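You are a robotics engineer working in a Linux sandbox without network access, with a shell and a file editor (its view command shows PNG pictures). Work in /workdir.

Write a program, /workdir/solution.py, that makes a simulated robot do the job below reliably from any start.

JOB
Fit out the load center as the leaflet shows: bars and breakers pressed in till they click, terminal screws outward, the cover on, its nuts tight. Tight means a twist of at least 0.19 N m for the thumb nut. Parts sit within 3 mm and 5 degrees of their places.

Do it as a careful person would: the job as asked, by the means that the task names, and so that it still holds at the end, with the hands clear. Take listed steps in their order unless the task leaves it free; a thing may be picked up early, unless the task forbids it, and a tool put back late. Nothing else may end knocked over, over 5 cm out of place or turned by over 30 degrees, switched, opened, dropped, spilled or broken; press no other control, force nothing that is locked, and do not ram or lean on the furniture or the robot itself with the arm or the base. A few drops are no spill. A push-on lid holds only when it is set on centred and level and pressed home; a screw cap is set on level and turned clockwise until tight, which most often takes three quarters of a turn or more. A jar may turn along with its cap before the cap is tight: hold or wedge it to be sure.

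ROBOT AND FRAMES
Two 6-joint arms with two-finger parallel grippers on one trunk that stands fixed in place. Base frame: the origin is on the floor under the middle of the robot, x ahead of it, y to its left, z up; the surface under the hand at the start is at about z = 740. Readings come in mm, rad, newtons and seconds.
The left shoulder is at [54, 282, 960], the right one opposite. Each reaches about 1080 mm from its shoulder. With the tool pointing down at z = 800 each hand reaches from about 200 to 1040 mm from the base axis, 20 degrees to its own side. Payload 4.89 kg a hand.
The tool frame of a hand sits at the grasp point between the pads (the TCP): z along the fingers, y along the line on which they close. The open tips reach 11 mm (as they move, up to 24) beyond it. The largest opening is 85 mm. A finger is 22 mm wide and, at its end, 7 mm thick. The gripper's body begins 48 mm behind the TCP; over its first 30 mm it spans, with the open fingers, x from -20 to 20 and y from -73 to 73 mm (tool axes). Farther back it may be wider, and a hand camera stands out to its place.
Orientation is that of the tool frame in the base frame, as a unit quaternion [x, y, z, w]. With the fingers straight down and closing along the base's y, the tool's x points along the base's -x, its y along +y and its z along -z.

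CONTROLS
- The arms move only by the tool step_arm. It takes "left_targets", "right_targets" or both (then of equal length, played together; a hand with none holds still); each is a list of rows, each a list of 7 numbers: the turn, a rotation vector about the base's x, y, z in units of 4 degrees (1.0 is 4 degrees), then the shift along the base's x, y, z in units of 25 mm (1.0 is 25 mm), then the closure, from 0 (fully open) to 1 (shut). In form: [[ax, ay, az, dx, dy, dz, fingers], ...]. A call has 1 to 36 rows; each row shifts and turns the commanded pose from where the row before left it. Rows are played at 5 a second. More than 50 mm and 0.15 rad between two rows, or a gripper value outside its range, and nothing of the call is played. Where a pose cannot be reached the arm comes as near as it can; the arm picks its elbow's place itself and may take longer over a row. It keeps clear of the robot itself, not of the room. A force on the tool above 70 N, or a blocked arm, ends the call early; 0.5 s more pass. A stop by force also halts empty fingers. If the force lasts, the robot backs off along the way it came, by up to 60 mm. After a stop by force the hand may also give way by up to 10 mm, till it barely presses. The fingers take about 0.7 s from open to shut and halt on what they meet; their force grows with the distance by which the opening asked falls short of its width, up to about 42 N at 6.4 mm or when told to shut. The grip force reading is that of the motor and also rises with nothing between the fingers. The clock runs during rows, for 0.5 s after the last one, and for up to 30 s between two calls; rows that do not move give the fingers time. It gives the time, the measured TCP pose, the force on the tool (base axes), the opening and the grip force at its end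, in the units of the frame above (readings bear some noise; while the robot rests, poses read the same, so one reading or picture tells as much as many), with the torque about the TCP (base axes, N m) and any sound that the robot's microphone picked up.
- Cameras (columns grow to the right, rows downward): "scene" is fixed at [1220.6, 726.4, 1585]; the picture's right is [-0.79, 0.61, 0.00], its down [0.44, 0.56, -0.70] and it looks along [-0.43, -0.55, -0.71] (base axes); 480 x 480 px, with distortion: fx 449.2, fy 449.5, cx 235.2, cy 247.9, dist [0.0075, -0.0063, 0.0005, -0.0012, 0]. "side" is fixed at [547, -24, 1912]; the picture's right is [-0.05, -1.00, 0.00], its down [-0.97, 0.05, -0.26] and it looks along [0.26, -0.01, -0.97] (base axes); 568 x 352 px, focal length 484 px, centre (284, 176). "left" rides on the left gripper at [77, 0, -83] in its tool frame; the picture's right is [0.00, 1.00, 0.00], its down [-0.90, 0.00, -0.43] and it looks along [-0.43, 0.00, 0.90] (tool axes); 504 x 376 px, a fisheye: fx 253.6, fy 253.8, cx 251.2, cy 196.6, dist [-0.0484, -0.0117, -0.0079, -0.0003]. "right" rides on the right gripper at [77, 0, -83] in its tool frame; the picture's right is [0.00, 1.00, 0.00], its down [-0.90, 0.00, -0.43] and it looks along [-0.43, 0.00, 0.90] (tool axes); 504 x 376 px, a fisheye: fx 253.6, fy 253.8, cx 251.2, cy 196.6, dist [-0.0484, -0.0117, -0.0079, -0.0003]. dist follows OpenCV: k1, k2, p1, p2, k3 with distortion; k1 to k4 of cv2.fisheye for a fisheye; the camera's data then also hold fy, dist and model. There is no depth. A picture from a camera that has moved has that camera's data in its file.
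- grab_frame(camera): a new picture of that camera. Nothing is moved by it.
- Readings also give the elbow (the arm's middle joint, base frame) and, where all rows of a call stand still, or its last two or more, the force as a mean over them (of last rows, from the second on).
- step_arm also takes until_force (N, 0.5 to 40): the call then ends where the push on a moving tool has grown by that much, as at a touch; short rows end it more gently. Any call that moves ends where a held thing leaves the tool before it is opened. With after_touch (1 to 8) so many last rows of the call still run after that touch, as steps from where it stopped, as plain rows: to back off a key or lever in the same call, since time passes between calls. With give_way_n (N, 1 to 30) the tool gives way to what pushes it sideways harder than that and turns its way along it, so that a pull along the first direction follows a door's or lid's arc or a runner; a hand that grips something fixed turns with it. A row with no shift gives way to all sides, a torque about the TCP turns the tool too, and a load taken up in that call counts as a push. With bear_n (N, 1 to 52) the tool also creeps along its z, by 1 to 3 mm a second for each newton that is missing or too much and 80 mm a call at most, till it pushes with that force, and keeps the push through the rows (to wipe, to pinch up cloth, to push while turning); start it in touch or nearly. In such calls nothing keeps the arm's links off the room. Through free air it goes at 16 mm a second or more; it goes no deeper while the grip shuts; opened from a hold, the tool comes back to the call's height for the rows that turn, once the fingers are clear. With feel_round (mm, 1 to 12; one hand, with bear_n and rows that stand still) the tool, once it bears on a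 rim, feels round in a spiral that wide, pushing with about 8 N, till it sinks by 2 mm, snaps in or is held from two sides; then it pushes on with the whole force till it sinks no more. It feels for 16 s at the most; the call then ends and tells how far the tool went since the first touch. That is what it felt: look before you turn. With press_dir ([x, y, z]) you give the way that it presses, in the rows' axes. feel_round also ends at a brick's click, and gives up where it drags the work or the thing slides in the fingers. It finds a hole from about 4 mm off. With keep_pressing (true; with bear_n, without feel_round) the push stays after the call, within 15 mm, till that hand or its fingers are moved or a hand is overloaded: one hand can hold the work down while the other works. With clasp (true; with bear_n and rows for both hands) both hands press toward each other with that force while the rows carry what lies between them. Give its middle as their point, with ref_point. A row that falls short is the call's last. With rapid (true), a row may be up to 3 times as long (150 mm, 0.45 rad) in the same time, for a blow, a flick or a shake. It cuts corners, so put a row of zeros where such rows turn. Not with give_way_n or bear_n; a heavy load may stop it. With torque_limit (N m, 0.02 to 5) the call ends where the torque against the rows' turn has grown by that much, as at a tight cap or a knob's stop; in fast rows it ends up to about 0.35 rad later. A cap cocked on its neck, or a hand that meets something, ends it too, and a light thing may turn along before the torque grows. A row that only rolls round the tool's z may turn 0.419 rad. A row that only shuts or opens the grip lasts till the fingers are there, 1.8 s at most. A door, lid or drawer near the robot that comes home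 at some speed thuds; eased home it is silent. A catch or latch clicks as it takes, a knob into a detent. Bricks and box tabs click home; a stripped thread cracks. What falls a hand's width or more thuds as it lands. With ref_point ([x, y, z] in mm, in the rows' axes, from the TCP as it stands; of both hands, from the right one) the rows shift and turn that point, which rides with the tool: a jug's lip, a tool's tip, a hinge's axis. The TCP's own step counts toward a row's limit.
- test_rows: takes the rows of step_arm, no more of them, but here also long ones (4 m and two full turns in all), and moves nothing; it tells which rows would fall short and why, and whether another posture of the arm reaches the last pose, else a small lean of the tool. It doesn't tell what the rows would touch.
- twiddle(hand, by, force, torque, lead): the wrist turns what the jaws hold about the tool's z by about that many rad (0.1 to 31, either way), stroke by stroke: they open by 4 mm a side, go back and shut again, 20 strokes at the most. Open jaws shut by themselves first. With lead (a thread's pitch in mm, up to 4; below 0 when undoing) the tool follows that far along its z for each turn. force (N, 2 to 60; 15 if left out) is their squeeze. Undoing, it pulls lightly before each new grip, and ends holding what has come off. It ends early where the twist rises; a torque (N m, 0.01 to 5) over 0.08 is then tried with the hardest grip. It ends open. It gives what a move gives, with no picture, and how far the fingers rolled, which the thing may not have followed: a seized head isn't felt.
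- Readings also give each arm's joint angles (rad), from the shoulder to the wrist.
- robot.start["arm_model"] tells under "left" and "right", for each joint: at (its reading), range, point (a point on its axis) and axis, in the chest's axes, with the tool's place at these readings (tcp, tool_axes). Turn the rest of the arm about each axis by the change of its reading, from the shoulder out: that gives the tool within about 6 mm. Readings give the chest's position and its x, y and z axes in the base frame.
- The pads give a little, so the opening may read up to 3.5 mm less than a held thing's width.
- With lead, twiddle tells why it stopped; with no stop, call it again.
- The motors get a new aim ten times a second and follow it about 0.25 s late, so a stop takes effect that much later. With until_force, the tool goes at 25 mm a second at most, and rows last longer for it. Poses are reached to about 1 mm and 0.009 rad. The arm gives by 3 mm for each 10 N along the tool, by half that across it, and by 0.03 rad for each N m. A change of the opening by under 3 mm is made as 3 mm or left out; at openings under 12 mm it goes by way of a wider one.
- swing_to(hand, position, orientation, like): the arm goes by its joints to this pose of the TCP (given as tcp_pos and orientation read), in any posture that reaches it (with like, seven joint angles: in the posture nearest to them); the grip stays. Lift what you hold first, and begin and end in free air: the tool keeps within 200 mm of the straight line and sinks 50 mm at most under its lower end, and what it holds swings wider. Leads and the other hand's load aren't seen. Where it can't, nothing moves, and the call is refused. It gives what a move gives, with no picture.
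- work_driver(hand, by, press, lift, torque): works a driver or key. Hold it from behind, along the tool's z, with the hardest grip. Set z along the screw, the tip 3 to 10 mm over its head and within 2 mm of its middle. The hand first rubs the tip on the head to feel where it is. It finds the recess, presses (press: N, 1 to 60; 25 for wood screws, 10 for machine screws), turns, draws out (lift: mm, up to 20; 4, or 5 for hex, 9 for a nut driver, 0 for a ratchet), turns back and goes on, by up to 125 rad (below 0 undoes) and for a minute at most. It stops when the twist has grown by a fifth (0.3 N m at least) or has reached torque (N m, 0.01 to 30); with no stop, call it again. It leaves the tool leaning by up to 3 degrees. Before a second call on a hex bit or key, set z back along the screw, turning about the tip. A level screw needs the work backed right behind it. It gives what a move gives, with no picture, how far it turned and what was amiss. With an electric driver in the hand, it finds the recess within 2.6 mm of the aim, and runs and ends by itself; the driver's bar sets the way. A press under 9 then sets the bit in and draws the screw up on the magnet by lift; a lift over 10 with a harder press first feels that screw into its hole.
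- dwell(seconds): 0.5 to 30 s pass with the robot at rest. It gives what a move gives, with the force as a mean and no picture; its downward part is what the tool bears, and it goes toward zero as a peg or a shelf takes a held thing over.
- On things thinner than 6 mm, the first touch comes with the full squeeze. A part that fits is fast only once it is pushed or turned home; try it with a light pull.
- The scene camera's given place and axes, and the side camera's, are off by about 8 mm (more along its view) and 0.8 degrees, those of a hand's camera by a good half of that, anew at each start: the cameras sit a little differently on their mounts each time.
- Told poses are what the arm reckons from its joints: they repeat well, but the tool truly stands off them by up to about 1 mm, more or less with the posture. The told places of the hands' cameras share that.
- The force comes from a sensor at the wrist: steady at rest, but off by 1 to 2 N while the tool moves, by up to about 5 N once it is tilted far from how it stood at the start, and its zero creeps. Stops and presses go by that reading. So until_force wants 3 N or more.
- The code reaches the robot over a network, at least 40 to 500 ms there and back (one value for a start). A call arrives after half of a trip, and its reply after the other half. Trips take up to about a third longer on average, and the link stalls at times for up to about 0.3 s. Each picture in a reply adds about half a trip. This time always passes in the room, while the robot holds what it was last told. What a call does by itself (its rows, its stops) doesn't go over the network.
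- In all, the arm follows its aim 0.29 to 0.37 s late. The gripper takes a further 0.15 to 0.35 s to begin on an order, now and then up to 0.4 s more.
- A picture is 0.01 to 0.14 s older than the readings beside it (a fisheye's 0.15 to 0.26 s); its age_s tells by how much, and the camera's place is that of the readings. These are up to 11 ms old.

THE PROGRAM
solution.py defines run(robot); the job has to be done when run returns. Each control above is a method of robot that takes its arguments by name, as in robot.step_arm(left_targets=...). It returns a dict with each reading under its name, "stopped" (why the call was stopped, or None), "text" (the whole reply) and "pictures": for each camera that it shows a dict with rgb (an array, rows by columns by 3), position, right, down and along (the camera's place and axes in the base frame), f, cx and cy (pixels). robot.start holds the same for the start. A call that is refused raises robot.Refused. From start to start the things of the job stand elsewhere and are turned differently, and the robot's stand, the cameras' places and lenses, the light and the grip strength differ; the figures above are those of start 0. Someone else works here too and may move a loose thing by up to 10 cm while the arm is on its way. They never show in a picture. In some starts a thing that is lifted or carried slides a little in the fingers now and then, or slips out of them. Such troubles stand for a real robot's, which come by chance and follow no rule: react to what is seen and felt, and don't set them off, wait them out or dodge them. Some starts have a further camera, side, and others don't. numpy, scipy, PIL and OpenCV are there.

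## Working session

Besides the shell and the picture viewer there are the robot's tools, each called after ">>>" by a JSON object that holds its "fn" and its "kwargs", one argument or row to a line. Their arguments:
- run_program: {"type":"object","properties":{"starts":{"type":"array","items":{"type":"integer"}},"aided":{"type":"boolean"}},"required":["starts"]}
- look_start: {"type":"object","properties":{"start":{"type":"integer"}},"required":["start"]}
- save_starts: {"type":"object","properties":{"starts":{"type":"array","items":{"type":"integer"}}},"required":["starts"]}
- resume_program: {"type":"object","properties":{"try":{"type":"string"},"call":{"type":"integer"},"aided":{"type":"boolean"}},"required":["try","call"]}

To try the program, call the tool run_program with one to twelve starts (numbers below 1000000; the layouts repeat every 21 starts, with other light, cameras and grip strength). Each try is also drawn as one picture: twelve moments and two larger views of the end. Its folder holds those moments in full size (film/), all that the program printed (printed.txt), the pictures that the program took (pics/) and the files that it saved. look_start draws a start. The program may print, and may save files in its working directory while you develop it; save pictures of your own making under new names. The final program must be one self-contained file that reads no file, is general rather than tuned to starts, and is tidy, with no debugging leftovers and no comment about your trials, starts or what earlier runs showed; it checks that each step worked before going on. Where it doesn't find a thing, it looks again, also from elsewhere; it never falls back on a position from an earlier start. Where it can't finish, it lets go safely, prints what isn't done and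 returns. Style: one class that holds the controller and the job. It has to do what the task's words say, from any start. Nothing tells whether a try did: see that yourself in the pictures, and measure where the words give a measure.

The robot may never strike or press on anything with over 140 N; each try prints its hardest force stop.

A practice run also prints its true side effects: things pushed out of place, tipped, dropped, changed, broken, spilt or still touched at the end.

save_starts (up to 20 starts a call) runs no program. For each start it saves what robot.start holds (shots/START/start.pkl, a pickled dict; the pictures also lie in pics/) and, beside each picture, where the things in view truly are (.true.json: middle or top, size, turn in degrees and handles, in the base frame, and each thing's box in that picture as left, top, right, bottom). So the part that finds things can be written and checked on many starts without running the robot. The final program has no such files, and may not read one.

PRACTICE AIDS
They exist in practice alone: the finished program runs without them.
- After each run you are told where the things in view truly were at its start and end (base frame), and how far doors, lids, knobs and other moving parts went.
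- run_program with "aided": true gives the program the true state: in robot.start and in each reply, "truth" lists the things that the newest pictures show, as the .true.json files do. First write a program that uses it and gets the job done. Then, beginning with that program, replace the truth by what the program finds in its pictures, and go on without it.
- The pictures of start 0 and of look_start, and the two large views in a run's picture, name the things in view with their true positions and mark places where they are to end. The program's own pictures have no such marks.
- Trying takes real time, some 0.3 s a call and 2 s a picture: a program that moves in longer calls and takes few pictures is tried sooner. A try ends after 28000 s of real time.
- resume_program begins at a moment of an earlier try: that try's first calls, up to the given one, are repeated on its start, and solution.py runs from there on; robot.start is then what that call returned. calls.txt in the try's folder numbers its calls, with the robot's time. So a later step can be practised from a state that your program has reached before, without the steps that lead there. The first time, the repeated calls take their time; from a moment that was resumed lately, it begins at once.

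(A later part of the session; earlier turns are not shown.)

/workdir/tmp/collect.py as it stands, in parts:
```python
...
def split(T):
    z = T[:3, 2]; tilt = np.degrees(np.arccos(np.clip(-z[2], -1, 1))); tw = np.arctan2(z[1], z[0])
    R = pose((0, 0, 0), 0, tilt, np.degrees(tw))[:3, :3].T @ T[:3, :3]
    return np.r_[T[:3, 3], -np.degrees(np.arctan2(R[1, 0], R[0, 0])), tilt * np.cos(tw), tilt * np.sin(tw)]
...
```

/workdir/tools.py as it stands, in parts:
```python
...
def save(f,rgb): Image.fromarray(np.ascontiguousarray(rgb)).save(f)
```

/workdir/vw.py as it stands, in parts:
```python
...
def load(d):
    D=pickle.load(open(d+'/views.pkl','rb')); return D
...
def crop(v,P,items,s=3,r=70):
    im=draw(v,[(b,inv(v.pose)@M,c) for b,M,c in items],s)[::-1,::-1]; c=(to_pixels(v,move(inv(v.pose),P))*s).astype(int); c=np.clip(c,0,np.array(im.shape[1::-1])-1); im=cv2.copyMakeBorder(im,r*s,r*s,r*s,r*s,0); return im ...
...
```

View /workdir/tmp/end025_2.png

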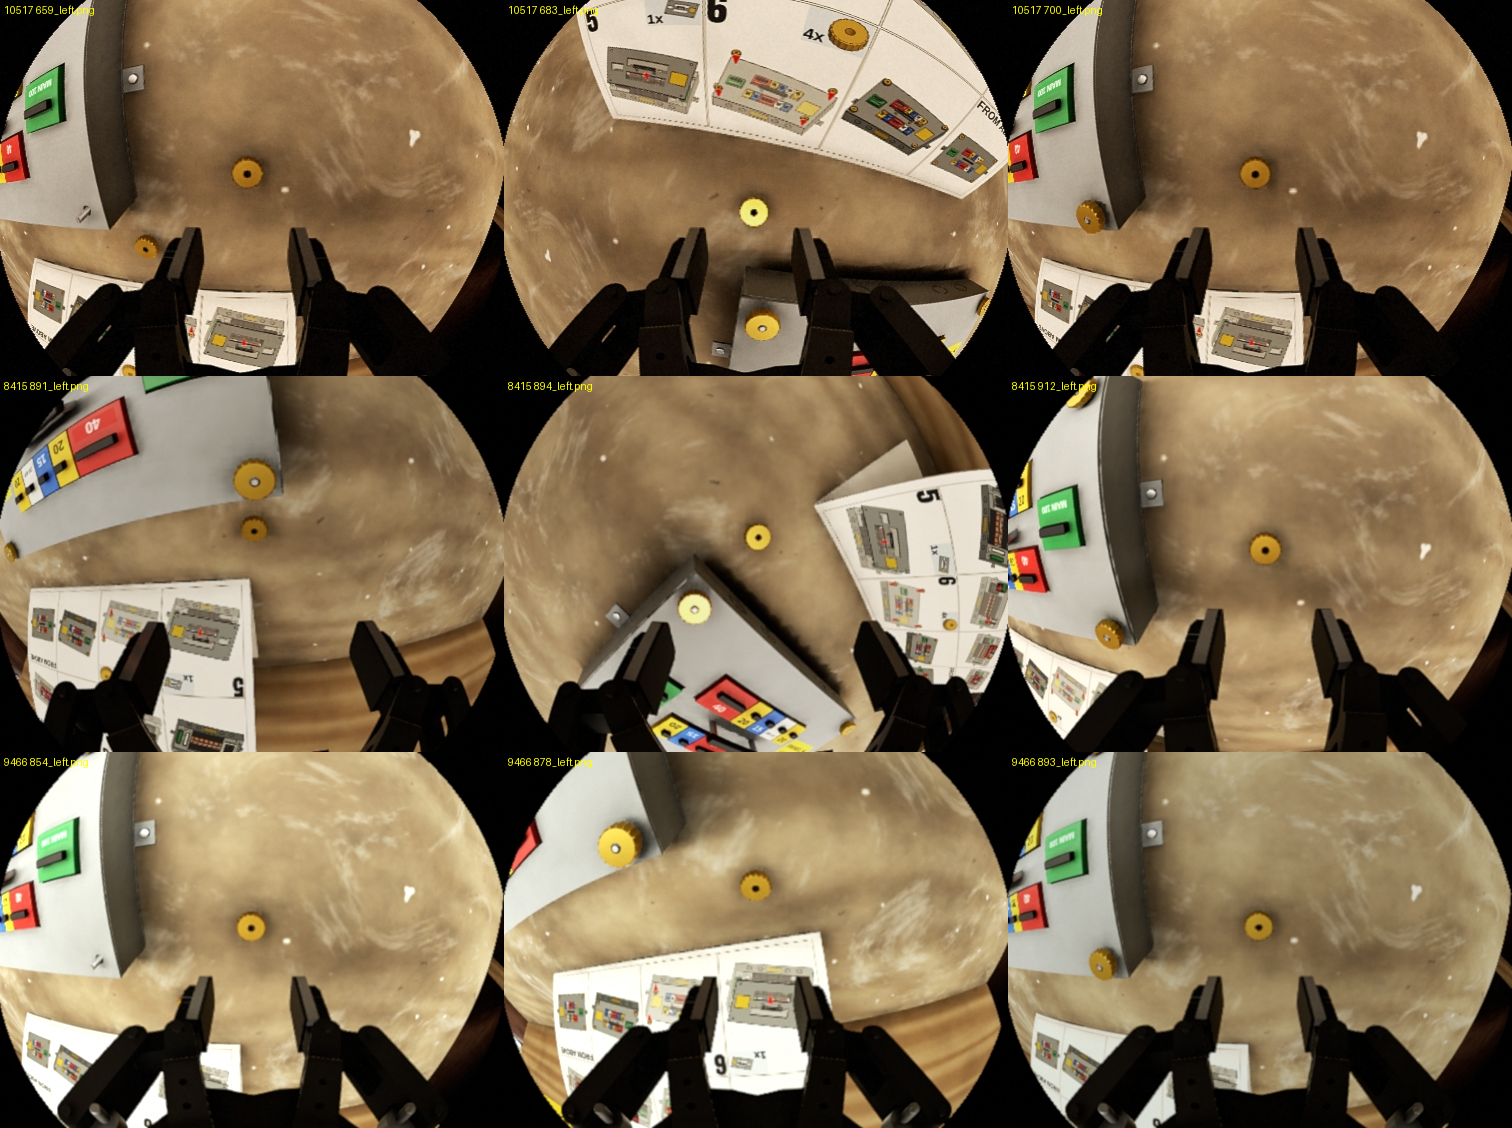

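View /workdir/runs/025_start8415/film.png

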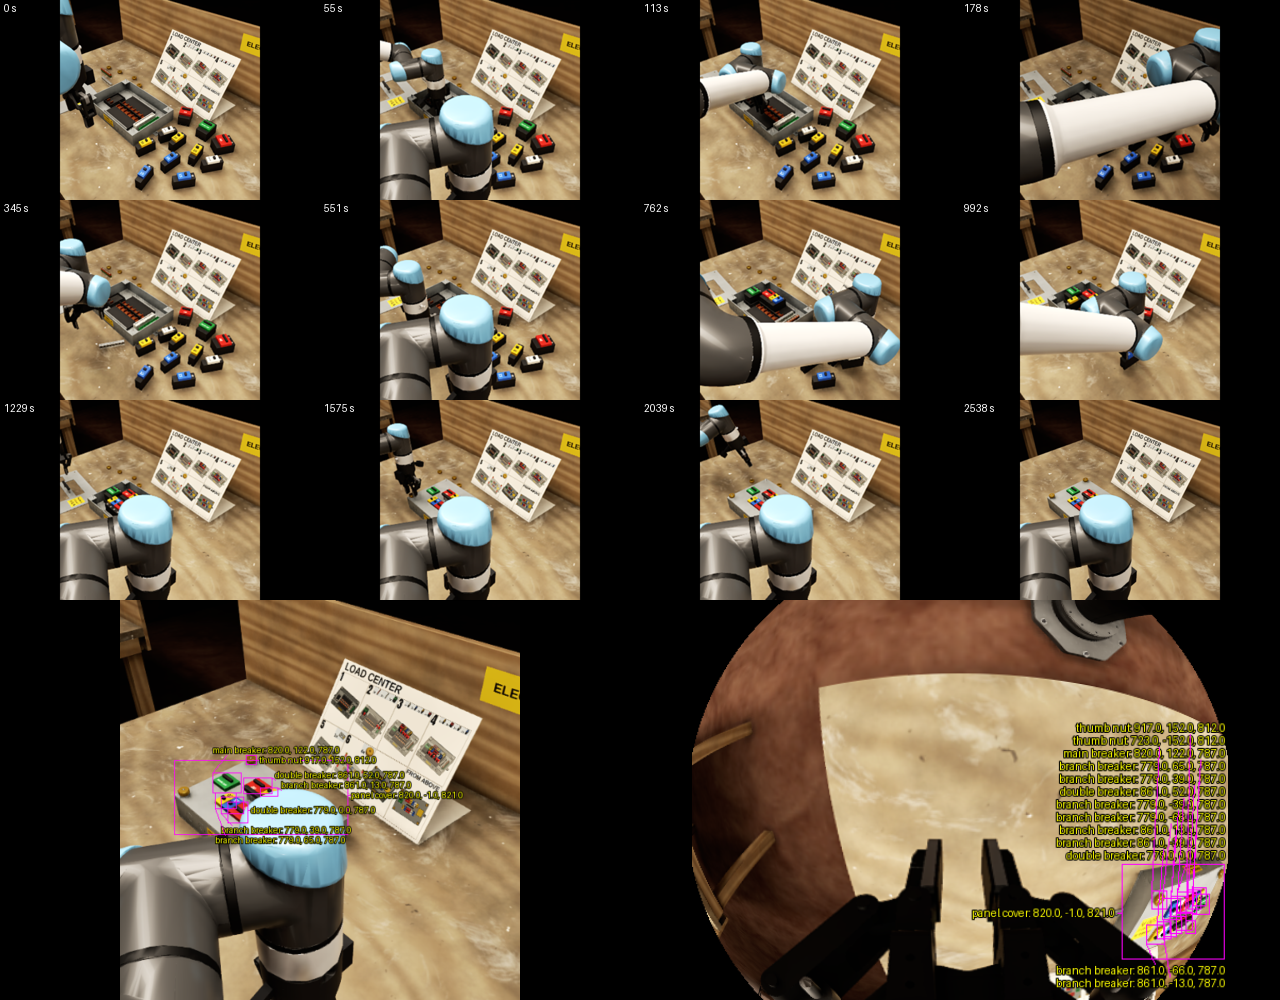

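```bash
cd /workdir; grep -n "def \|print(" solution.py | sed -n 1,200p; echo; awk '$2>230 && $2<480' runs/025_start8415/calls.txt | cut -c1-160 | head -130
```

```text
21:def frame(xyz=(0, 0, 0), rotation=np.eye(3)):
27:def nudge(x=0., y=0., z=0., rx=0., ry=0., rz=0.):
32:def unnudge(pose):
36:def inv(pose):
40:def move(pose, points):
44:def raised(pose, by):
48:def at_height(pose, z):
52:def bearing(vector):
56:def along(angle):
60:def wrap(angle):
64:def tool_pose(xyz, yaw=0., lean=(0., 0.)):
69:def tool_angles(pose):
85:def block(x, y, z, colour, edges=True, disc=False):
94:def peg(x, y, radius, z, colour, edges=True):
98:def corners(row):
104:def surface(blocks, gap):
130:def kind(name, family, blocks, keys, grain, turn_step, symmetry=1):
140:def breaker(name, colour, poles):
149:def bar(name, colour, foot):
157:def cover():
168:def box():
182:def tip(opening):
187:def gripper(opening):
213:def cast(blocks, origin, rays):
233:def render(blocks, origin, rays, up):
239:def outline(blocks, gap):
261:def bend(view, angle):
266:def to_pixels(view, points):
273:def to_rays(view, pixels):
281:def sample(image, pixels):
288:def balance(rgb):
296:def free_pixels(view, camera=None, opening=0.):
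310:def unhidden(view, pixels, distance):
315:def tone(rgb):
321:def likeness(rgb, colour):
327:def sheens(colour):
335:def find_edges(view, blocks, pose, reach, gap):
375:def fit_edges(sights, poses_of, start, spread, reaches, gap=3.):
385:        def misses(guess):
399:def resemblance(view, shape, pose):
413:def search(view, shape, ground, middle, radius):
439:def refine(views, shape, pose, leeway=6., free=(0, 1, 5)):
446:    def placed(v):
456:def altered(record, **changes):
460:def without_glare(view, shape):
472:def centre(part):
476:def on_table(points):
481:def plain_backdrop(size):
486:def with_backdrop(view, parts, ground, memories=()):
512:def remembered(view, parts, ground):
518:def evidence(view, shape):
522:    def distance(colour, shades, others=()):
531:def support(view, layers, points, paint):
540:def clues(sights, shape, middle, radius):
556:def agreement(sights, shape, turns, places, count, floor):
571:def rummage(sights, shape, clue, paint, ground, floor):
596:def thing(shape, pose, quality=1., alike=1.):
601:def apart(part, point):
605:def within(part, point, margin=4.):
609:def clash(one, other):
614:def resting(shape, turn, spot):
620:def assess(views, shape, guess, leeway=6., free=(0, 1, 5)):
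627:def merit(part):
631:def worth(part):
635:def identify(view, shape, guess):
641:def laid_flat(shape, pose, ground):
649:def identify_fallen(sights, shape, guesses, ground, floor):
653:    def judged(pose, free=(0, 1, 5)):
669:def hull(opening):
676:def relief(parts):
686:def widened(heights, by):
690:def under(heights, points):
695:def lean_of(tool):
699:def grip(point, turn, width, gap, reach, pitch=0, ahead=0, spare=2.5, final=False, roll=0):
714:def grips(shape):
742:def stances(shape, hold, width):
758:def seat(shape, x, y, z, yaw=0, bias=(0, 0)):
763:def breaker_row(side, shapes):
793:    def __init__(self, robot):
811:    def tool(self, hand):
815:    def force(self, hand):
818:    def take_reading(self, reply):
825:    def posture(self, hand, pose):
838:    def reaches(self, hand, *poses):
842:    def nearer_hand(self, point):
845:    def outside(self, hand, pose, opening):
850:    def way(self, hand, start, goal, pace):
861:    def go(self, hand, *goals, pace=45., touch=None):
881:    def settle(self, hand, goal):
892:    def set_jaws(self, hand, opening):
896:    def skyline(self):
900:    def over(self, hand, *poses):
913:    def above(self, hand, pose):
918:    def travel(self, hand, goal):
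925:    def cross(self, hand, goal):
934:    def rest(hand):
939:    def look(self, hand):
950:    def look_from(self, hand, pose):
955:    def vantage(self, hand, point, yaw, height):
965:    def calibrate(self, hand):
988:            def poses_of(v):
1006:    def feel_height(self, hand, point, yaw=0, opening=20., press=0):
1020:    def fitted(self):
1025:    def others(self, *parts):
1029:    def wanted(self):
1032:    def spot(self, view, middle, radius):
1045:    def is_phantom(self, part):
1050:    def note(self, found):
1062:    def forget(self, *parts):
1065:    def lacks(self, shape):
1068:    def survey(self, shift=0):
1087:    def against_known(self, view, part):
1091:    def hunt(self, shape, views, middle, radius, count):
1106:    def look_round(self, point, turns):
1116:    def examine(self, shape, point):
1137:    def seat_pose(self, hand, place, hold, width):
1148:    def ways_to_take(self, shape):
1156:    def plan(self, part, place, limit=1e3, without=()):
1189:    def due(self, place):
1194:    def choose(self, place):
1205:    def plan_drag(self, part):
1227:    def free_spots(self, stance, sink):
1253:    def free_spot(self):
1265:    def holds(self):
1270:    def holds_well(self):
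1274:    def check(self, plan):
1292:    def pick(self, plan):
1325:    def drag(self, place):
1343:    def let_go(self, gap=OPEN):
1351:    def set_down(self):
1367:    def recover(self):
1370:        print(f'The {shape.name} has slipped out of the fingers.')
1375:    def lower(self, place, slack, play, force):
1404:    def push(self, hand, unloaded, force, floor):
1413:    def click_in(self, place):
1431:    def put_cover_on(self, place):
1447:    def twist(self, hand):
1456:    def screw_on(self, place):
1476:    def fit(self, place):
1495:    def run(self):
1504:            print('A call was refused:', refusal)
1510:            print('Not fitted:', ', '.join(place.shape.name for place in self.todo))
1513:def run(robot):

103 233.0 s step_arm
104 234.1 s step_arm
105 235.3 s step_arm
106 236.4 s step_arm
107 240.8 s step_arm
108 242.3 s step_arm
109 243.8 s step_arm
110 252.1 s step_arm
111 254.7 s step_arm
112 257.4 s step_arm
113 258.6 s step_arm
114 261.3 s step_arm
115 262.4 s step_arm
116 263.6 s step_arm
117 264.7 s step_arm
118 265.9 s step_arm
119 267.0 s step_arm
120 268.2 s step_arm
121 269.4 s step_arm
122 270.5 s step_arm
123 271.7 s step_arm
124 272.8 s step_arm
125 274.0 s step_arm
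126 275.2 s step_arm
127 276.3 s step_arm
128 277.4 s step_arm
129 284.5 s step_arm
130 288.2 s step_arm
131 289.8 s step_arm
132 293.0 s step_arm
133 294.2 s step_arm
134 295.9 s step_arm
135 298.0 s step_arm
136 299.9 s step_arm
137 301.1 s step_arm
138 301.4 s grab_frame
139 306.1 s step_arm
140 310.2 s step_arm
141 316.0 s step_arm
142 317.1 s step_arm
143 317.5 s grab_frame
144 322.8 s step_arm
145 324.0 s step_arm
146 324.3 s grab_frame
147 329.7 s step_arm
148 330.8 s step_arm
149 331.1 s grab_frame
150 345.0 s step_arm
151 347.3 s step_arm
152 348.4 s step_arm
153 348.8 s grab_frame
154 353.5 s step_arm
155 354.7 s step_arm
156 355.0 s grab_frame
157 359.7 s step_arm
158 360.9 s step_arm
159 361.1 s grab_frame
160 365.9 s step_arm
161 367.1 s step_arm
162 367.4 s grab_frame
163 396.8 s step_arm
164 401.3 s step_arm
165 402.4 s step_arm
166 402.8 s grab_frame
167 406.7 s step_arm
168 407.9 s step_arm
169 409.2 s step_arm
170 410.4 s step_arm
171 414.8 s step_arm
172 417.2 s step_arm
173 419.6 s step_arm
174 422.1 s step_arm
175 424.9 s step_arm
176 426.1 s step_arm
177 429.2 s step_arm
178 430.4 s step_arm
179 431.5 s step_arm
180 432.6 s step_arm
181 433.8 s step_arm
182 435.0 s step_arm
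183 436.5 s step_arm
184 438.2 s step_arm
185 443.1 s step_arm
186 444.3 s step_arm
187 444.6 s grab_frame
188 450.1 s step_arm
189 451.3 s step_arm
190 452.4 s step_arm
191 453.6 s step_arm
192 458.7 s step_arm
193 461.1 s step_arm
194 462.5 s step_arm
195 470.9 s step_arm
196 473.5 s step_arm
197 475.9 s step_arm
198 477.0 s step_arm
199 478.2 s step_arm
200 479.4 s step_arm
```

```bash
cd /workdir; python3 - <<'E'
from PIL import Image
M=Image.new('RGB',(1280,800))
for r,s in enumerate(['10517','9466']):
    M.paste(Image.open(f'runs/025_start{s}/film.png').convert('RGB').crop((0,600,1280,1000)),(0,400*r))
M.resize((1920,1200),Image.LANCZOS).save('tmp/end025_3.png')
E
```

```text
(no output)
```

View /workdir/tmp/end025_3.png

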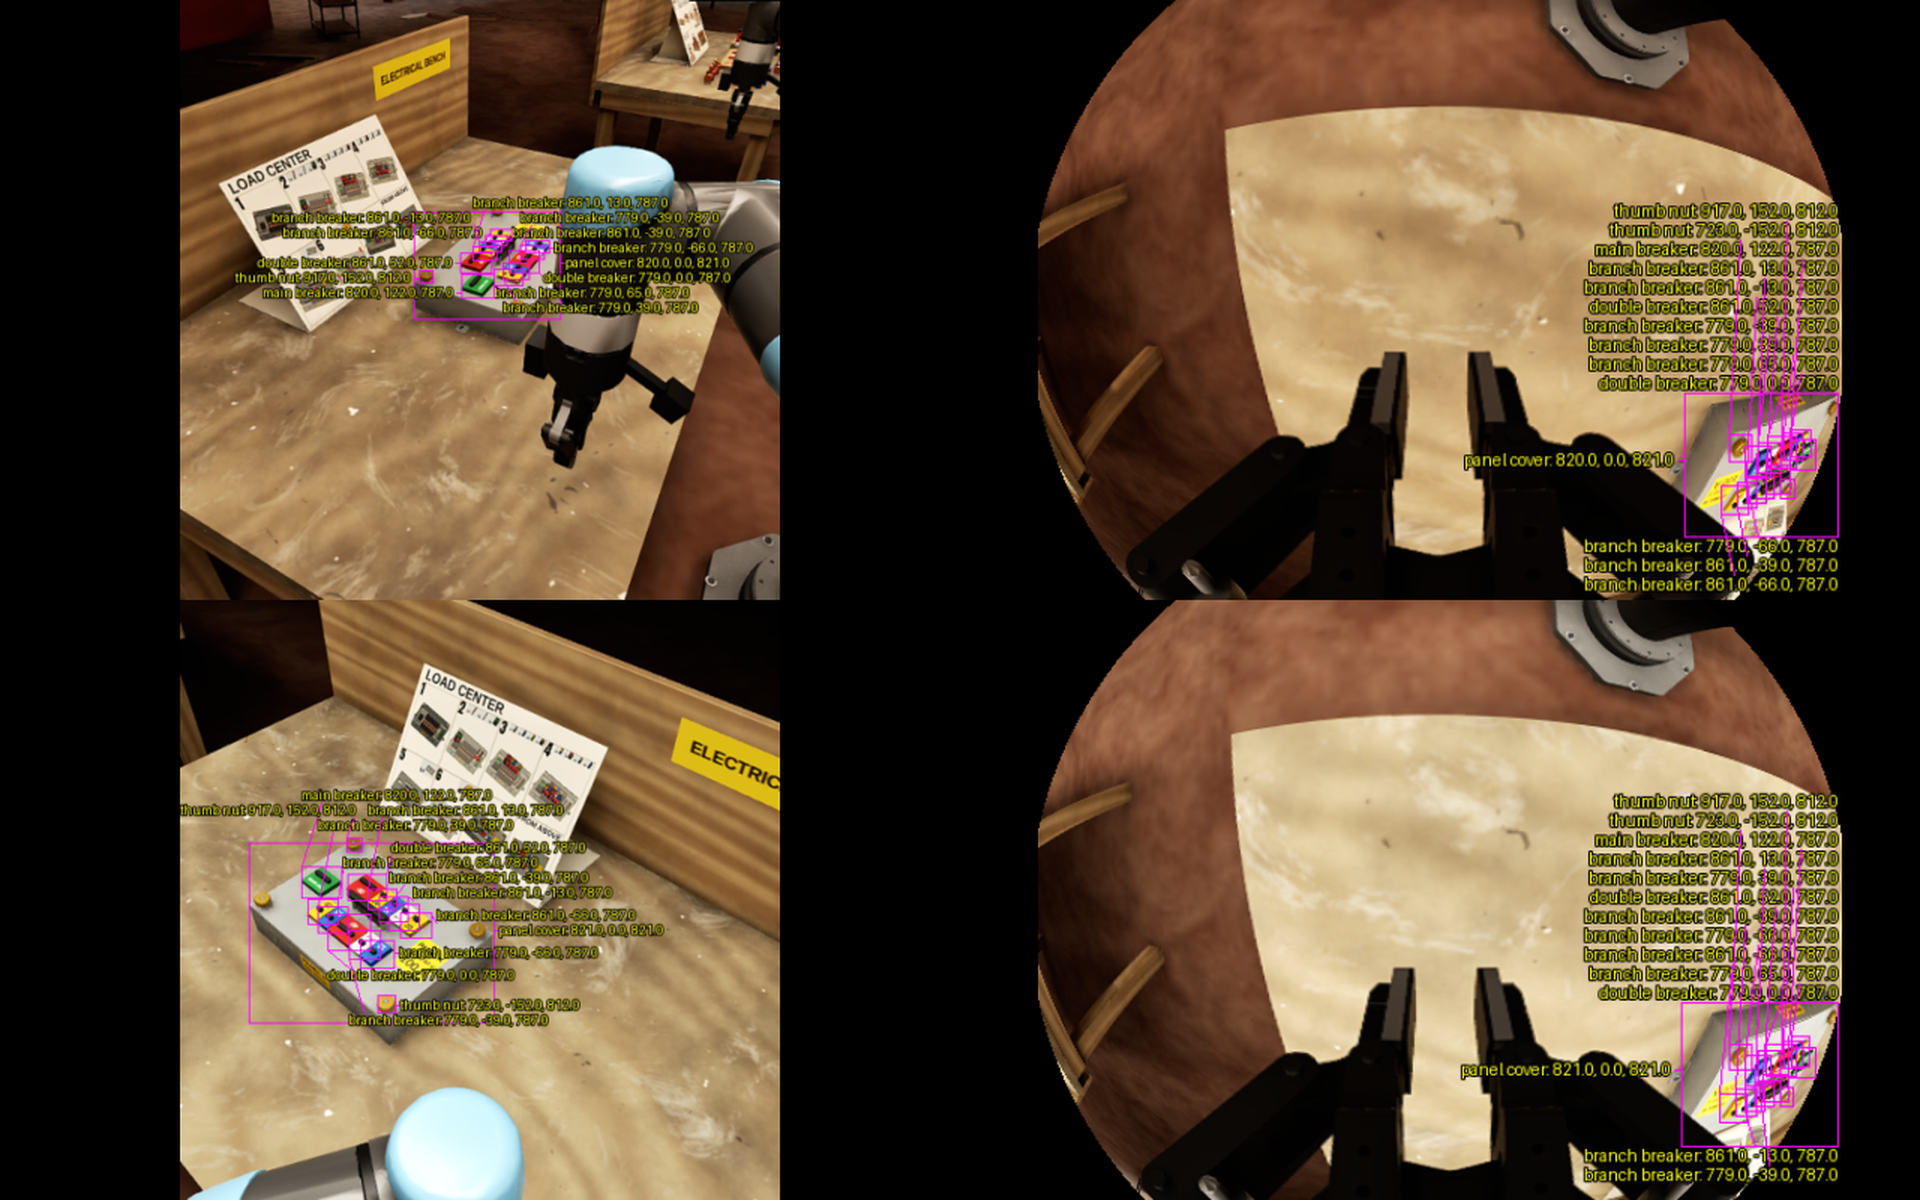

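```bash
cd /workdir; sed -n 1262,1514p solution.py
```

```text
    # -------------------------------------------------------------------------------- handling

    def holds(self):
        """Whether the fingers still stand on something."""
        hand = self.held.hand
        return not self.held.lost and self.reading[hand + '_opening'] > self.jaws[hand] + 1.5

    def holds_well(self):
        """Whether the fingers still stand as far apart as when they took the thing."""
        return self.holds() and abs(self.reading[self.held.hand + '_opening'] - self.held.width) < 2.5

    def check(self, plan):
        """Look closely at the part of a plan. Returns it as it lies now, or None if it isn't there."""
        hand, part = plan.hand, plan.part
        self.jaws[hand] = plan.grip.opening
        pose = self.above(hand, plan.tool)
        if lean_of(pose) > 25:
            better = self.vantage(hand, centre(part), tool_angles(pose)[0], self.skyline() + 40)
            pose = pose if better is None else better
        view = self.look_from(hand, pose)
        if part.pose[2, 2] > .999 and part.pose[2, 3] < self.ground + 1:
            found = [new for new in self.note(self.spot(view, centre(part), 130)) if new.shape is part.shape]
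        else:
            new = assess([self.against_known(view, part)], part.shape, part.pose)
            found = [new] if new.quality > GOOD - .08 else []
            self.loose += found
        self.forget(part)
        return next((new for new in found if apart(new, centre(part)) < 20), None)

    def pick(self, plan):
        """Look closely at the part, take it and lift it. True if it was in the hand."""
        for _ in range(3):
            last = plan
            part = self.check(plan) or self.examine(plan.part.shape, centre(plan.part))
            if part is None:
                self.phantoms.append(last.part)
            plan = part and self.plan(part, last.place)
            if plan is None:
                return False
            if plan.hand == last.hand and apart(part, centre(last.part)) < 10:
                break
        hand, way = plan.hand, plan.grip
        self.jaws[hand] = way.opening
        start = self.above(hand, plan.tool)
        self.travel(hand, start)
        self.settle(hand, start)
        if self.go(hand, plan.tool, pace=5, touch=6) or self.tool(hand)[2, 3] < plan.tool[2, 3] + 2:
            self.set_jaws(hand, max(0, way.width - 8))
            width, lag = self.reading[hand + '_opening'], (inv(self.tool(hand)) @ plan.tool)[:3, 3] * [1, 0, 1]
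            if abs(width - way.width) < 4:
                self.held = SimpleNamespace(hand=hand, shape=part.shape, grip=way, place=plan.place, direct=plan.direct,
                                            origin=plan.tool, pose=frame(lag) @ plan.hold, width=width, lost=False)
                self.forget(part)
                self.go(hand, at_height(self.aim[hand], self.over(hand, self.aim[hand])), pace=12)
                return True
            self.set_jaws(hand, way.opening)
        self.go(hand, start, pace=15)
        self.phantoms.append(part)
        self.misses.append(plan.tool)
        self.examine(part.shape, centre(part))
        return False

    def drag(self, place):
        """With shut fingertips, shift a fallen part that no grip suits and look at it again. True if it did."""
        for part in self.due(place):
            plan = (part.shape is NUT or part.pose[2, 2] < .99) and self.plan_drag(part)
            if plan:
                hand, first, last = plan
                self.cross(hand, self.above(hand, self.aim[hand]))
                self.jaws[hand] = 0.
                self.travel(hand, self.above(hand, first))
                if not self.go(hand, raised(first, -12), pace=4, touch=4):
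                    self.go(hand, raised(self.aim[hand], -1.5))
                    self.go(hand, frame((last - first)[:3, 3]) @ self.aim[hand], pace=3, touch=14)
                self.go(hand, self.above(hand, self.aim[hand]), pace=10)
                self.misses.append(frame(centre(part) + (last - first)[:3, 3]))
                self.examine(part.shape, centre(part))
                return True
        return False

    def let_go(self, gap=OPEN):
        """Ease off the push, open the fingers by no more than gap a side, and rise."""
        hand, opening = self.held.hand, min(self.held.grip.opening, self.held.grip.width + 2 * gap)
        self.held = None
        self.go(hand, at_height(self.aim[hand], max(self.aim[hand][2, 3], self.tool(hand)[2, 3] - 1)))
        self.set_jaws(hand, opening)
        self.go(hand, self.above(hand, self.aim[hand]), pace=15)

    def set_down(self):
        """Put the held thing down on a free spot. True if it was still in the hand."""
        held, hand = self.held, self.held.hand
        sag = 0 if self.holds_well() else 30
        held.pose = frame((0, 0, sag)) @ held.pose
        tool = self.free_spot()
        self.travel(hand, self.above(hand, tool))
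        if self.holds() and self.go(hand, raised(tool, 12), pace=5, touch=6):
            self.go(hand, raised(tool, -10 - sag), pace=1.5, touch=3)
        if not self.holds():
            return False
        self.loose.append(thing(held.shape, laid_flat(held.shape, self.tool(hand) @ held.pose, self.ground)))
        self.phantoms = [phantom for phantom in self.phantoms if apart(phantom, centre(self.loose[-1])) > 30]
        self.let_go()
        return True

    def recover(self):
        """Look for a thing that has slipped out of the fingers, first under the hand."""
        shape, point = self.held.shape, move(self.tool(self.held.hand) @ self.held.pose, self.held.shape.middle)
        print(f'The {shape.name} has slipped out of the fingers.')
        self.let_go()
        if self.examine(shape, point) is None:
            self.survey()

    def lower(self, place, slack, play, force):
        """Set the held thing on its place, each time a little shifted, by up to play, till it sinks to within slack.

        Returns the tool's pose with the thing home, or None if it doesn't go in.
        """
        held, hand = self.held, self.held.hand
        nominal = self.seat_pose(hand, place, held.pose, held.grip.width)
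        if nominal is None or not self.travel(hand, self.above(hand, nominal)):
            return None
        height, self.clicked = self.aim[hand][2, 3], False
        shifts = [ring * play / 2 * along(angle)
                  for ring, step in ((0, 360), (1, 60), (2, 36)) for angle in range(0, 360, step)]
        for shift in shifts:
            tool = frame(self.box.pose[:3, :3] @ [*(place.bias + shift), 0]) @ nominal
            if self.holds_well():
                self.settle(hand, at_height(tool, height))
            held.weight = self.force(hand)
            if self.holds_well() and (height < tool[2, 3] + 24 or self.go(hand, raised(tool, 20), pace=4, touch=5)):
                self.go(hand, raised(tool, -6), pace=2, touch=4)
            if self.holds_well():
                self.push(hand, held.weight, force, tool[2, 3] + slack)
            if self.clicked or self.holds_well() and self.tool(hand)[2, 3] < tool[2, 3] + slack:
                return tool
            if not self.holds_well():
                break
            height = self.tool(hand)[2, 3] + 5
            self.go(hand, at_height(self.aim[hand], height))
        return None

    def push(self, hand, unloaded, force, floor):
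        """Push down step by step, giving way to the sides, till a click, that force or the floor height."""
        for _ in range(20):
            felt = self.force(hand) - unloaded
            aside = np.where(np.abs(felt[:2]) > 2, np.clip(felt[:2] * .15, -1, 1), 0)
            if (self.clicked or felt[2] > force or self.tool(hand)[2, 3] < floor
                    or not self.go(hand, frame((*aside, -3)) @ self.aim[hand])):
                break

    def click_in(self, place):
        """Press the held thing in. If it doesn't click in a second grip either, let go and press on its top."""
        held, tool = self.held, self.lower(place, 8, 2.4, 16)
        if tool is None:
            return False
        self.push(held.hand, held.weight, CLICK_FORCE, tool[2, 3] - 3)
        self.jams += not self.clicked
        if not self.clicked and self.jams < 2:
            return False
        self.let_go(3)
        top = move(self.box.pose @ place.pose, (-14, 0, 2 * place.shape.half[2]))
        if not self.clicked:
            self.feel_height(self.nearer_hand(top), top, 90, 0., CLICK_FORCE)
        if self.clicked:
            return True
        self.examine(place.shape, top)
        return False

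    def put_cover_on(self, place):
        """Lay the cover over the studs, and feel at two corners that it lies on the rim."""
        held, tool = self.held, self.lower(place, 8, 2, 8)
        if tool is None:
            return False
        self.push(held.hand, held.weight, 8, tool[2, 3] - 6)
        laid = thing(COVER, self.box.pose @ place.pose)
        self.loose.append(laid)
        self.let_go(3)
        points = move(laid.pose, [(60, 130, 2.6), (-60, -130, 2.6)])
        if all(self.feel_height(self.nearer_hand(point), point) < point[2] + 2.5 for point in points):
            self.forget(laid)
            return True
        self.examine(COVER, centre(laid))
        return False

    def twist(self, hand):
        """Turn a nut on, stroke by stroke. True once it has taken the torque."""
        for _ in range(5):
            self.take_reading(self.robot.twiddle(hand=hand, by=31, force=15, torque=NUT_TORQUE, lead=1.))
            self.aim[hand], self.jaws[hand] = self.tool(hand), self.reading[hand + '_opening']
            if self.reading['stopped']:
                break
        return 'rose to the torque' in (self.reading['stopped'] or '')

    def screw_on(self, place):
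        """Set the nut on its stud, run it down till it is tight, and feel that it sits on the cover."""
        hand, tool = self.held.hand, self.lower(place, 13, 1.8, 6)
        if tool is None:
            return False
        self.go(hand, raised(tool, -2), pace=2, touch=3)
        self.held, top = None, move(self.box.pose @ place.pose, 2 * NUT.middle)
        for _ in range(3):
            tight = self.twist(hand)
            self.go(hand, raised(self.aim[hand], 30), pace=10)
            excess = self.feel_height(hand, top) - top[2]
            if tight and abs(excess) < 2.5:
                return True
            self.set_jaws(hand, 36.)
            self.go(hand, at_height(tool, self.aim[hand][2, 3]))
            if not (-2.5 < excess < 14 and self.go(hand, raised(tool, excess), pace=4, touch=6)):
                break
        self.examine(NUT, top)
        return False

    def fit(self, place):
        """Fetch a part for the place and fit it. True once it is fast."""
        method = {'cover': self.put_cover_on, 'nut': self.screw_on}.get(place.shape.family, self.click_in)
        shifts, self.inside, self.misses, self.jams = [0, 50, -50], widened(relief(self.fitted()), 2), [], 0
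        for _ in range(16):
            plan = self.choose(place)
            if plan is None:
                if self.drag(place):
                    continue
                if not shifts:
                    return False
                self.survey(shifts.pop(0))
            elif self.pick(plan):
                if self.holds_well() and self.held.direct and method(place):
                    return True
                if self.held and not (self.holds() and self.set_down()):
                    self.recover()
        return False

    def run(self):
        """Do the job; in any case, end with empty hands out of the way and tell what is left to do."""
        try:
            if all(self.calibrate(hand) for hand in SIDES):
                while self.todo and self.fit(self.todo[0]):
                    if self.todo.pop(0).shape is COVER:
                        self.memories, self.box_views = [], self.look_round(centre(self.box), (120, 60, 0, -60, -120))
                        self.survey()
        except self.robot.Refused as refusal:
            print('A call was refused:', refusal)
        if self.held and not self.set_down():
            self.let_go()
        for hand in SIDES:
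            self.cross(hand, self.rest(hand))
        if self.todo:
            print('Not fitted:', ', '.join(place.shape.name for place in self.todo))


def run(robot):
    Fitter(robot).run()
```

```bash
cd /workdir; ls runs/025_start8415/pics/*.png | sed 's/.*\///' | sort -n | awk -F_ '$1>85 && $1<215' | tr '\n' ' '; python3 - <<'E'
import glob, os
from PIL import Image, ImageDraw
fs=sorted(glob.glob('runs/025_start8415/pics/*.png'),key=lambda f:int(os.path.basename(f).split('_')[0]))
fs=[f for f in fs if 95<int(os.path.basename(f).split('_')[0])<205][:12]
M=Image.new('RGB',(504*4,376*3))
for i,f in enumerate(fs):
    t=Image.open(f).convert('RGB'); ImageDraw.Draw(t).text((4,4),os.path.basename(f),fill=(255,255,0)); M.paste(t,((i%4)*504,(i//4)*376))
M.save('tmp/bar8415.png')
E
```

```text
088_left.png 092_left.png 096_left.png 099_left.png 105_right.png 109_right.png 112_right.png 116_right.png 119_right.png 122_right.png 127_left.png 168_left.png 174_right.png 177_right.png 180_right.png 185_right.png 188_right.png 191_right.png 195_right.png 200_left.png 
```

View /workdir/tmp/bar8415.png

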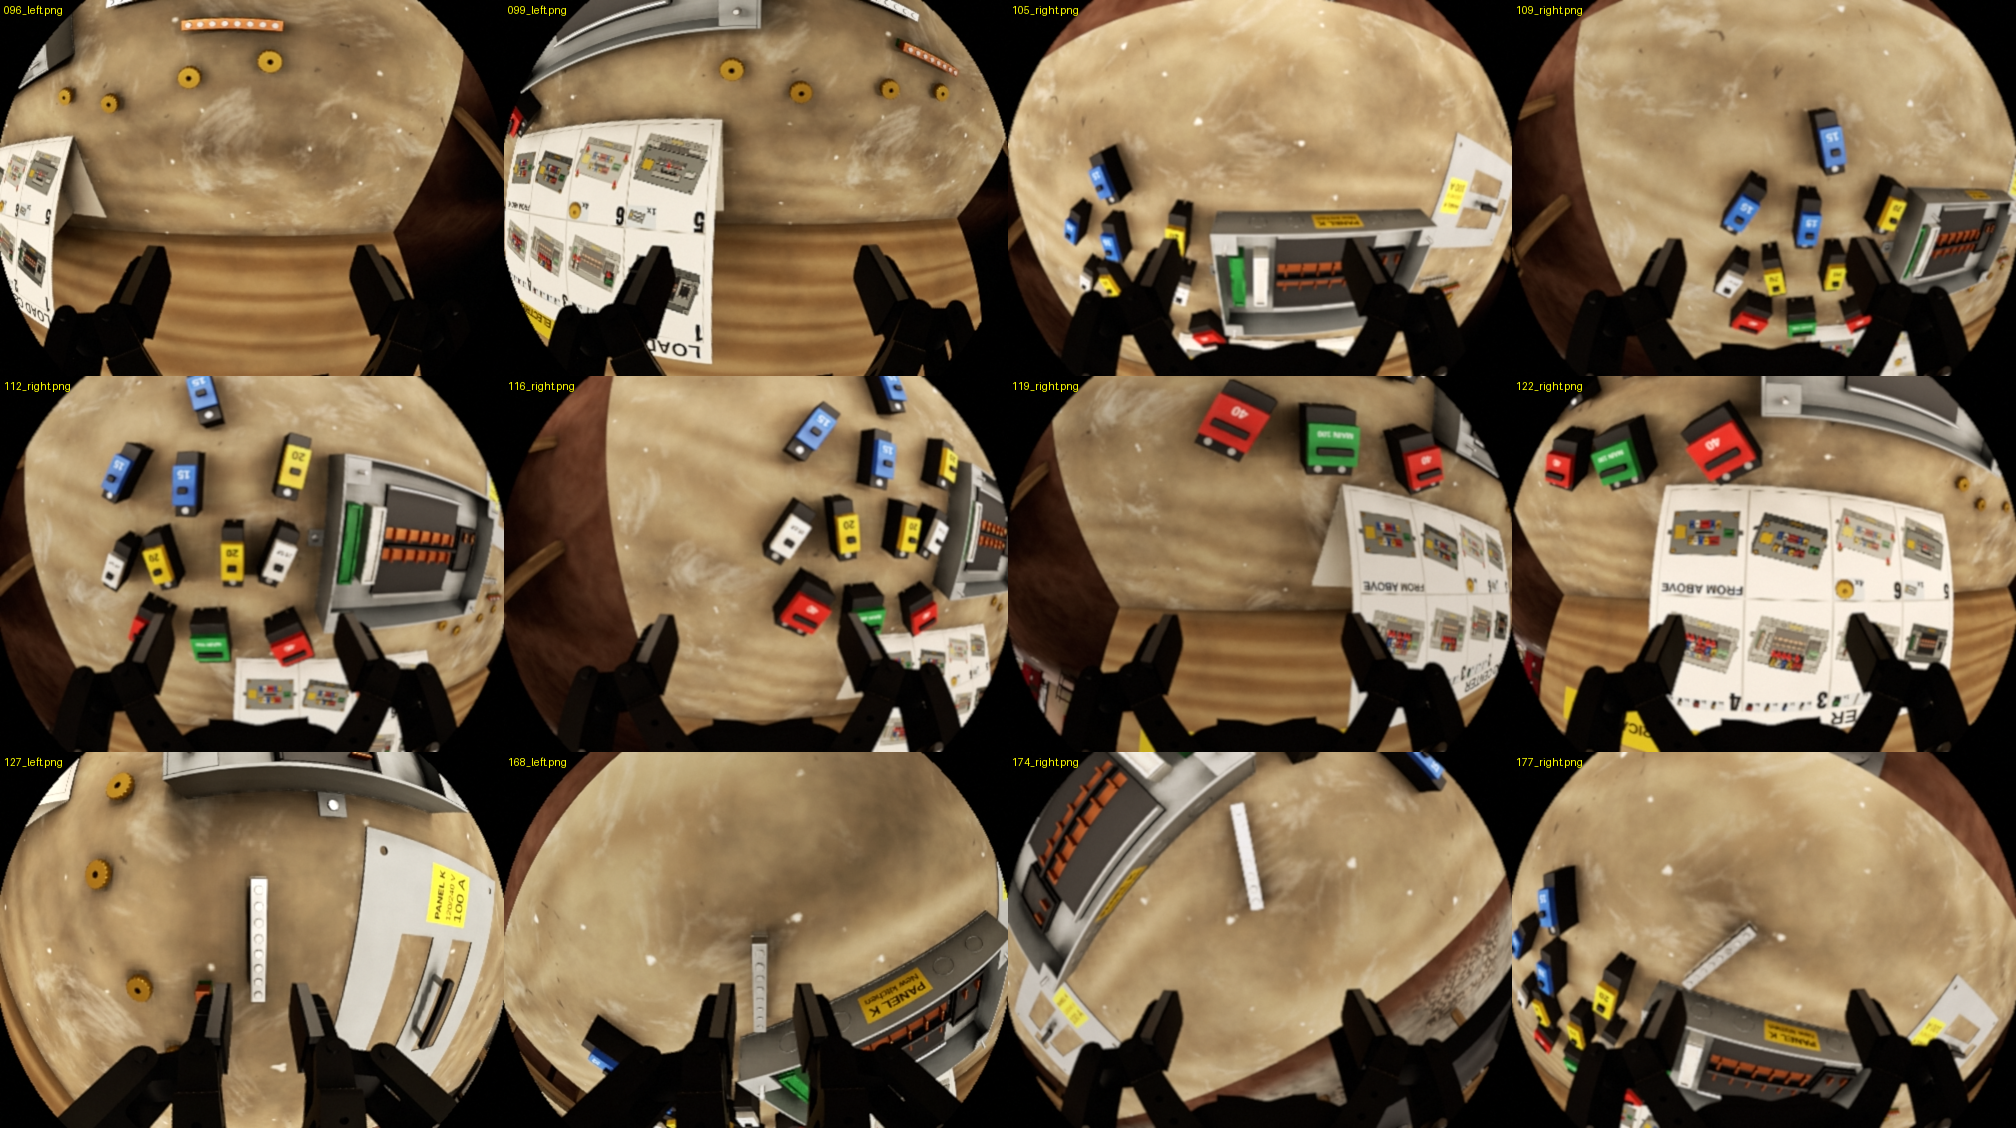

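```bash
cd /workdir; cat runs/025_start8415/pics/200_left.json | head -c 900; echo; sed -n 755,792p solution.py; cat > tmp/bars.py <<'E'
import glob, os, json, numpy as np, cv2
from PIL import Image, ImageDraw
def proj(j,P):
    R=np.array([j['right'],j['down'],j['along']]); p=(np.array(P)-np.array(j['position']))@R.T
    r=np.hypot(p[:,0],p[:,1]); th=np.arctan2(r,p[:,2]); k=j['dist']
    d=th*(1+k[0]*th**2+k[1]*th**4+k[2]*th**6+k[3]*th**8)
    return np.c_[j['cx']+j['f']*d*p[:,0]/r, j['cy']+j['f']*d*p[:,1]/r], th, np.linalg.norm(p,axis=1)
X,Y=np.meshgrid(np.arange(820+90,820-90,-.6),np.arange(-60,-180,-.6),indexing='ij')
P=np.c_[X.ravel(),Y.ravel(),np.full(X.size,768.)]
tiles=[]
for d in sorted(glob.glob('runs/025_*')):
    fs=sorted(glob.glob(d+'/pics/*_right.png'),key=lambda f:int(os.path.basename(f).split('_')[0]))
    n=[int(os.path.basename(f).split('_')[0]) for f in fs]
    c=[]
    for f,i in zip(fs,n):
        if i<215: continue
        j=json.load(open(f[:-3]+'json'))
        uv,th,dist=proj(j,[[820,-120,768],[770,-120,768],[870,-120,768]])
        if (uv[:,0]>5).all() and (uv[:,0]<499).all() and (uv[:,1]>5).all() and (uv[:,1]<260).all() and th.max()<1.05:
            v=np.array(j['position'])-[820,-120,768]
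            c.append((np.hypot(v[0],v[1])/v[2],f,j))
    c.sort(key=lambda t:t[0])
    T=Image.new('RGB',(400,300))
    for k,(s,f,j) in enumerate(c[:2]):
        uv,_,_=proj(j,P); im=np.array(Image.open(f).convert('RGB'))
        w=cv2.remap(im,uv[:,0].reshape(X.shape).astype('f4'),uv[:,1].reshape(X.shape).astype('f4'),cv2.INTER_CUBIC)
        t=Image.fromarray(w); ImageDraw.Draw(t).text((2,2),d.split('start')[1]+' '+os.path.basename(f)[:-4],fill=(0,255,255)); T.paste(t,(200*k,0))
    tiles.append(T)
M=Image.new('RGB',(1630,920))
for i,t in enumerate(tiles): M.paste(t,((i%4)*410,(i//4)*310))
M.save('tmp/bars025.png')
E
python3 tmp/bars.py
```

```text
{"position": [571.1, -67.4, 931.5], "right": [0.4923, 0.8704, 0.0015], "down": [0.7497, -0.4248, 0.5074], "along": [0.4422, -0.2487, -0.8617], "f": 253.6, "cx": 251.2, "cy": 196.6, "fy": 253.8, "dist": [-0.0484, -0.0117, -0.0079, -0.0003], "model": "fisheye", "age_s": 0.222}

# -------------------------------------------------------------------------------------- the job

def seat(shape, x, y, z, yaw=0, bias=(0, 0)):
    """A place in the box; bias is the side on which there is more room for the thing going in."""
    return SimpleNamespace(shape=shape, pose=nudge(x, y, z, rz=yaw), bias=np.array(bias, float))


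def breaker_row(side, shapes):
    seats, edge = [], 3 * PITCH
    for shape in shapes:
        width = 2 * shape.half[1] + 1.2
        seats.append(seat(shape, side * 41, edge - width / 2, 14, 90 - side * 90, (side * .6, -.3 if seats else 0)))
        edge -= width
    return seats


LEAFLET = [seat(NEUTRAL, 0, -106, 31), seat(GROUND, 0, -142.3, 31), seat(MAIN, 0, 122.1, 14),
           *breaker_row(1, [DOUBLE, B20, B15, GF20, B20]), *breaker_row(-1, [B20, B15, DOUBLE, GF20, B15]),
           seat(COVER, 0, 0, RIM),
           *[seat(NUT, x, y, RIM + 2.6) for x, y in STUDS]]
SIDES = {'left': 1, 'right': -1}
OPEN = 85.
PLATE = 13.4         # the height of the plate in the box
TABLE = 740.         # about the height of the table; a touch tells it exactly
MAP_CORNER, MAP_SIZE = (300, -750), (1000, 1500)
BALL = surface(np.array([block(1, 1, 1, GREY)], float), .4).points
BALL = BALL / np.linalg.norm(BALL, axis=1, keepdims=True)
LOOKOUTS = (610, 110, 0), (650, 400, 0), (800, 270, 0), (840, 490, 0), (1010, 400, 20), (990, 170, 25)   # x, y, lean
MOST_LEAN = 62
GOOD = .72           # the quality from which a match in a picture is believed
CLICK_FORCE = 55
NUT_TORQUE = .28


class Fitter:
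    """Moves the arms, keeps track of the loose parts, and fits them in the order of the leaflet."""
```

View /workdir/tmp/bars025.png

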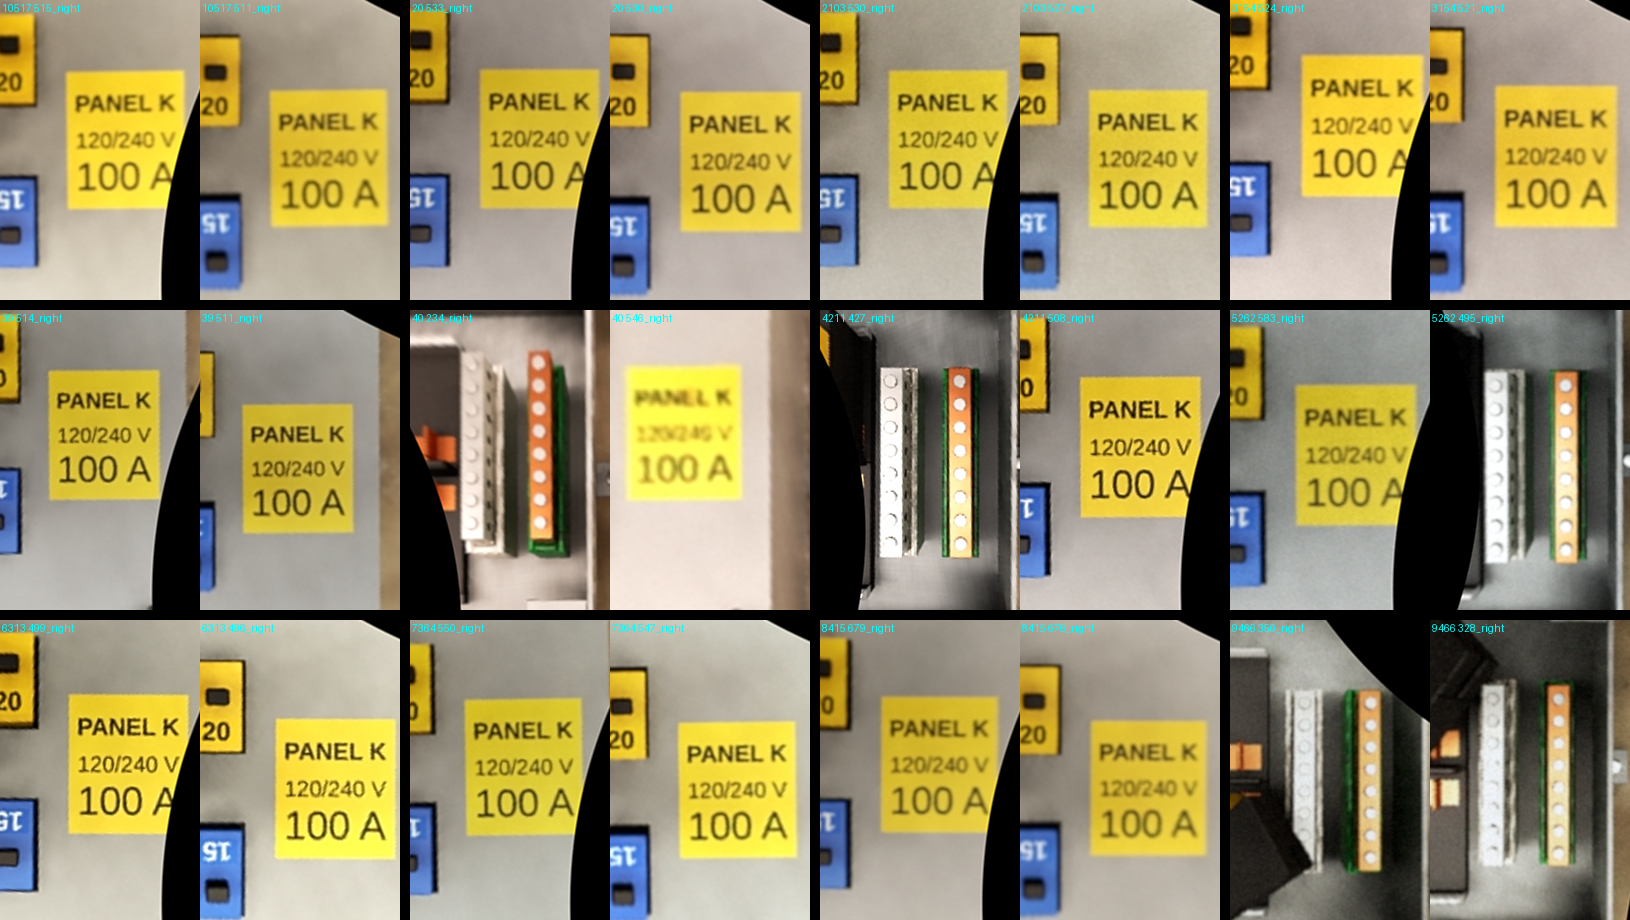

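```bash
cd /workdir; python3 - <<'E'
s=open('tmp/bars.py').read()
s=s.replace("            c.append(","""            w=np.array(Image.open(f).convert('RGB')); q,_,_=proj(j,np.c_[np.random.uniform(795,845,200),np.random.uniform(-140,-105,200),np.full(200,800.)])
            px=w[np.clip(q[:,1].astype(int),0,375),np.clip(q[:,0].astype(int),0,503)].astype(int)
            if np.mean((px[:,1]-px[:,2]>80)&(px[:,0]-px[:,2]>80))>.35: continue
            c.append(""").replace("*_right.png","*t.png").replace("th.max()<1.05","th.max()<1.2").replace("if i<215","if i<(330 if '8415' in d else 225)")
open('tmp/bars.py','w').write(s)
E
python3 tmp/bars.py
```

```text
(no output)
```

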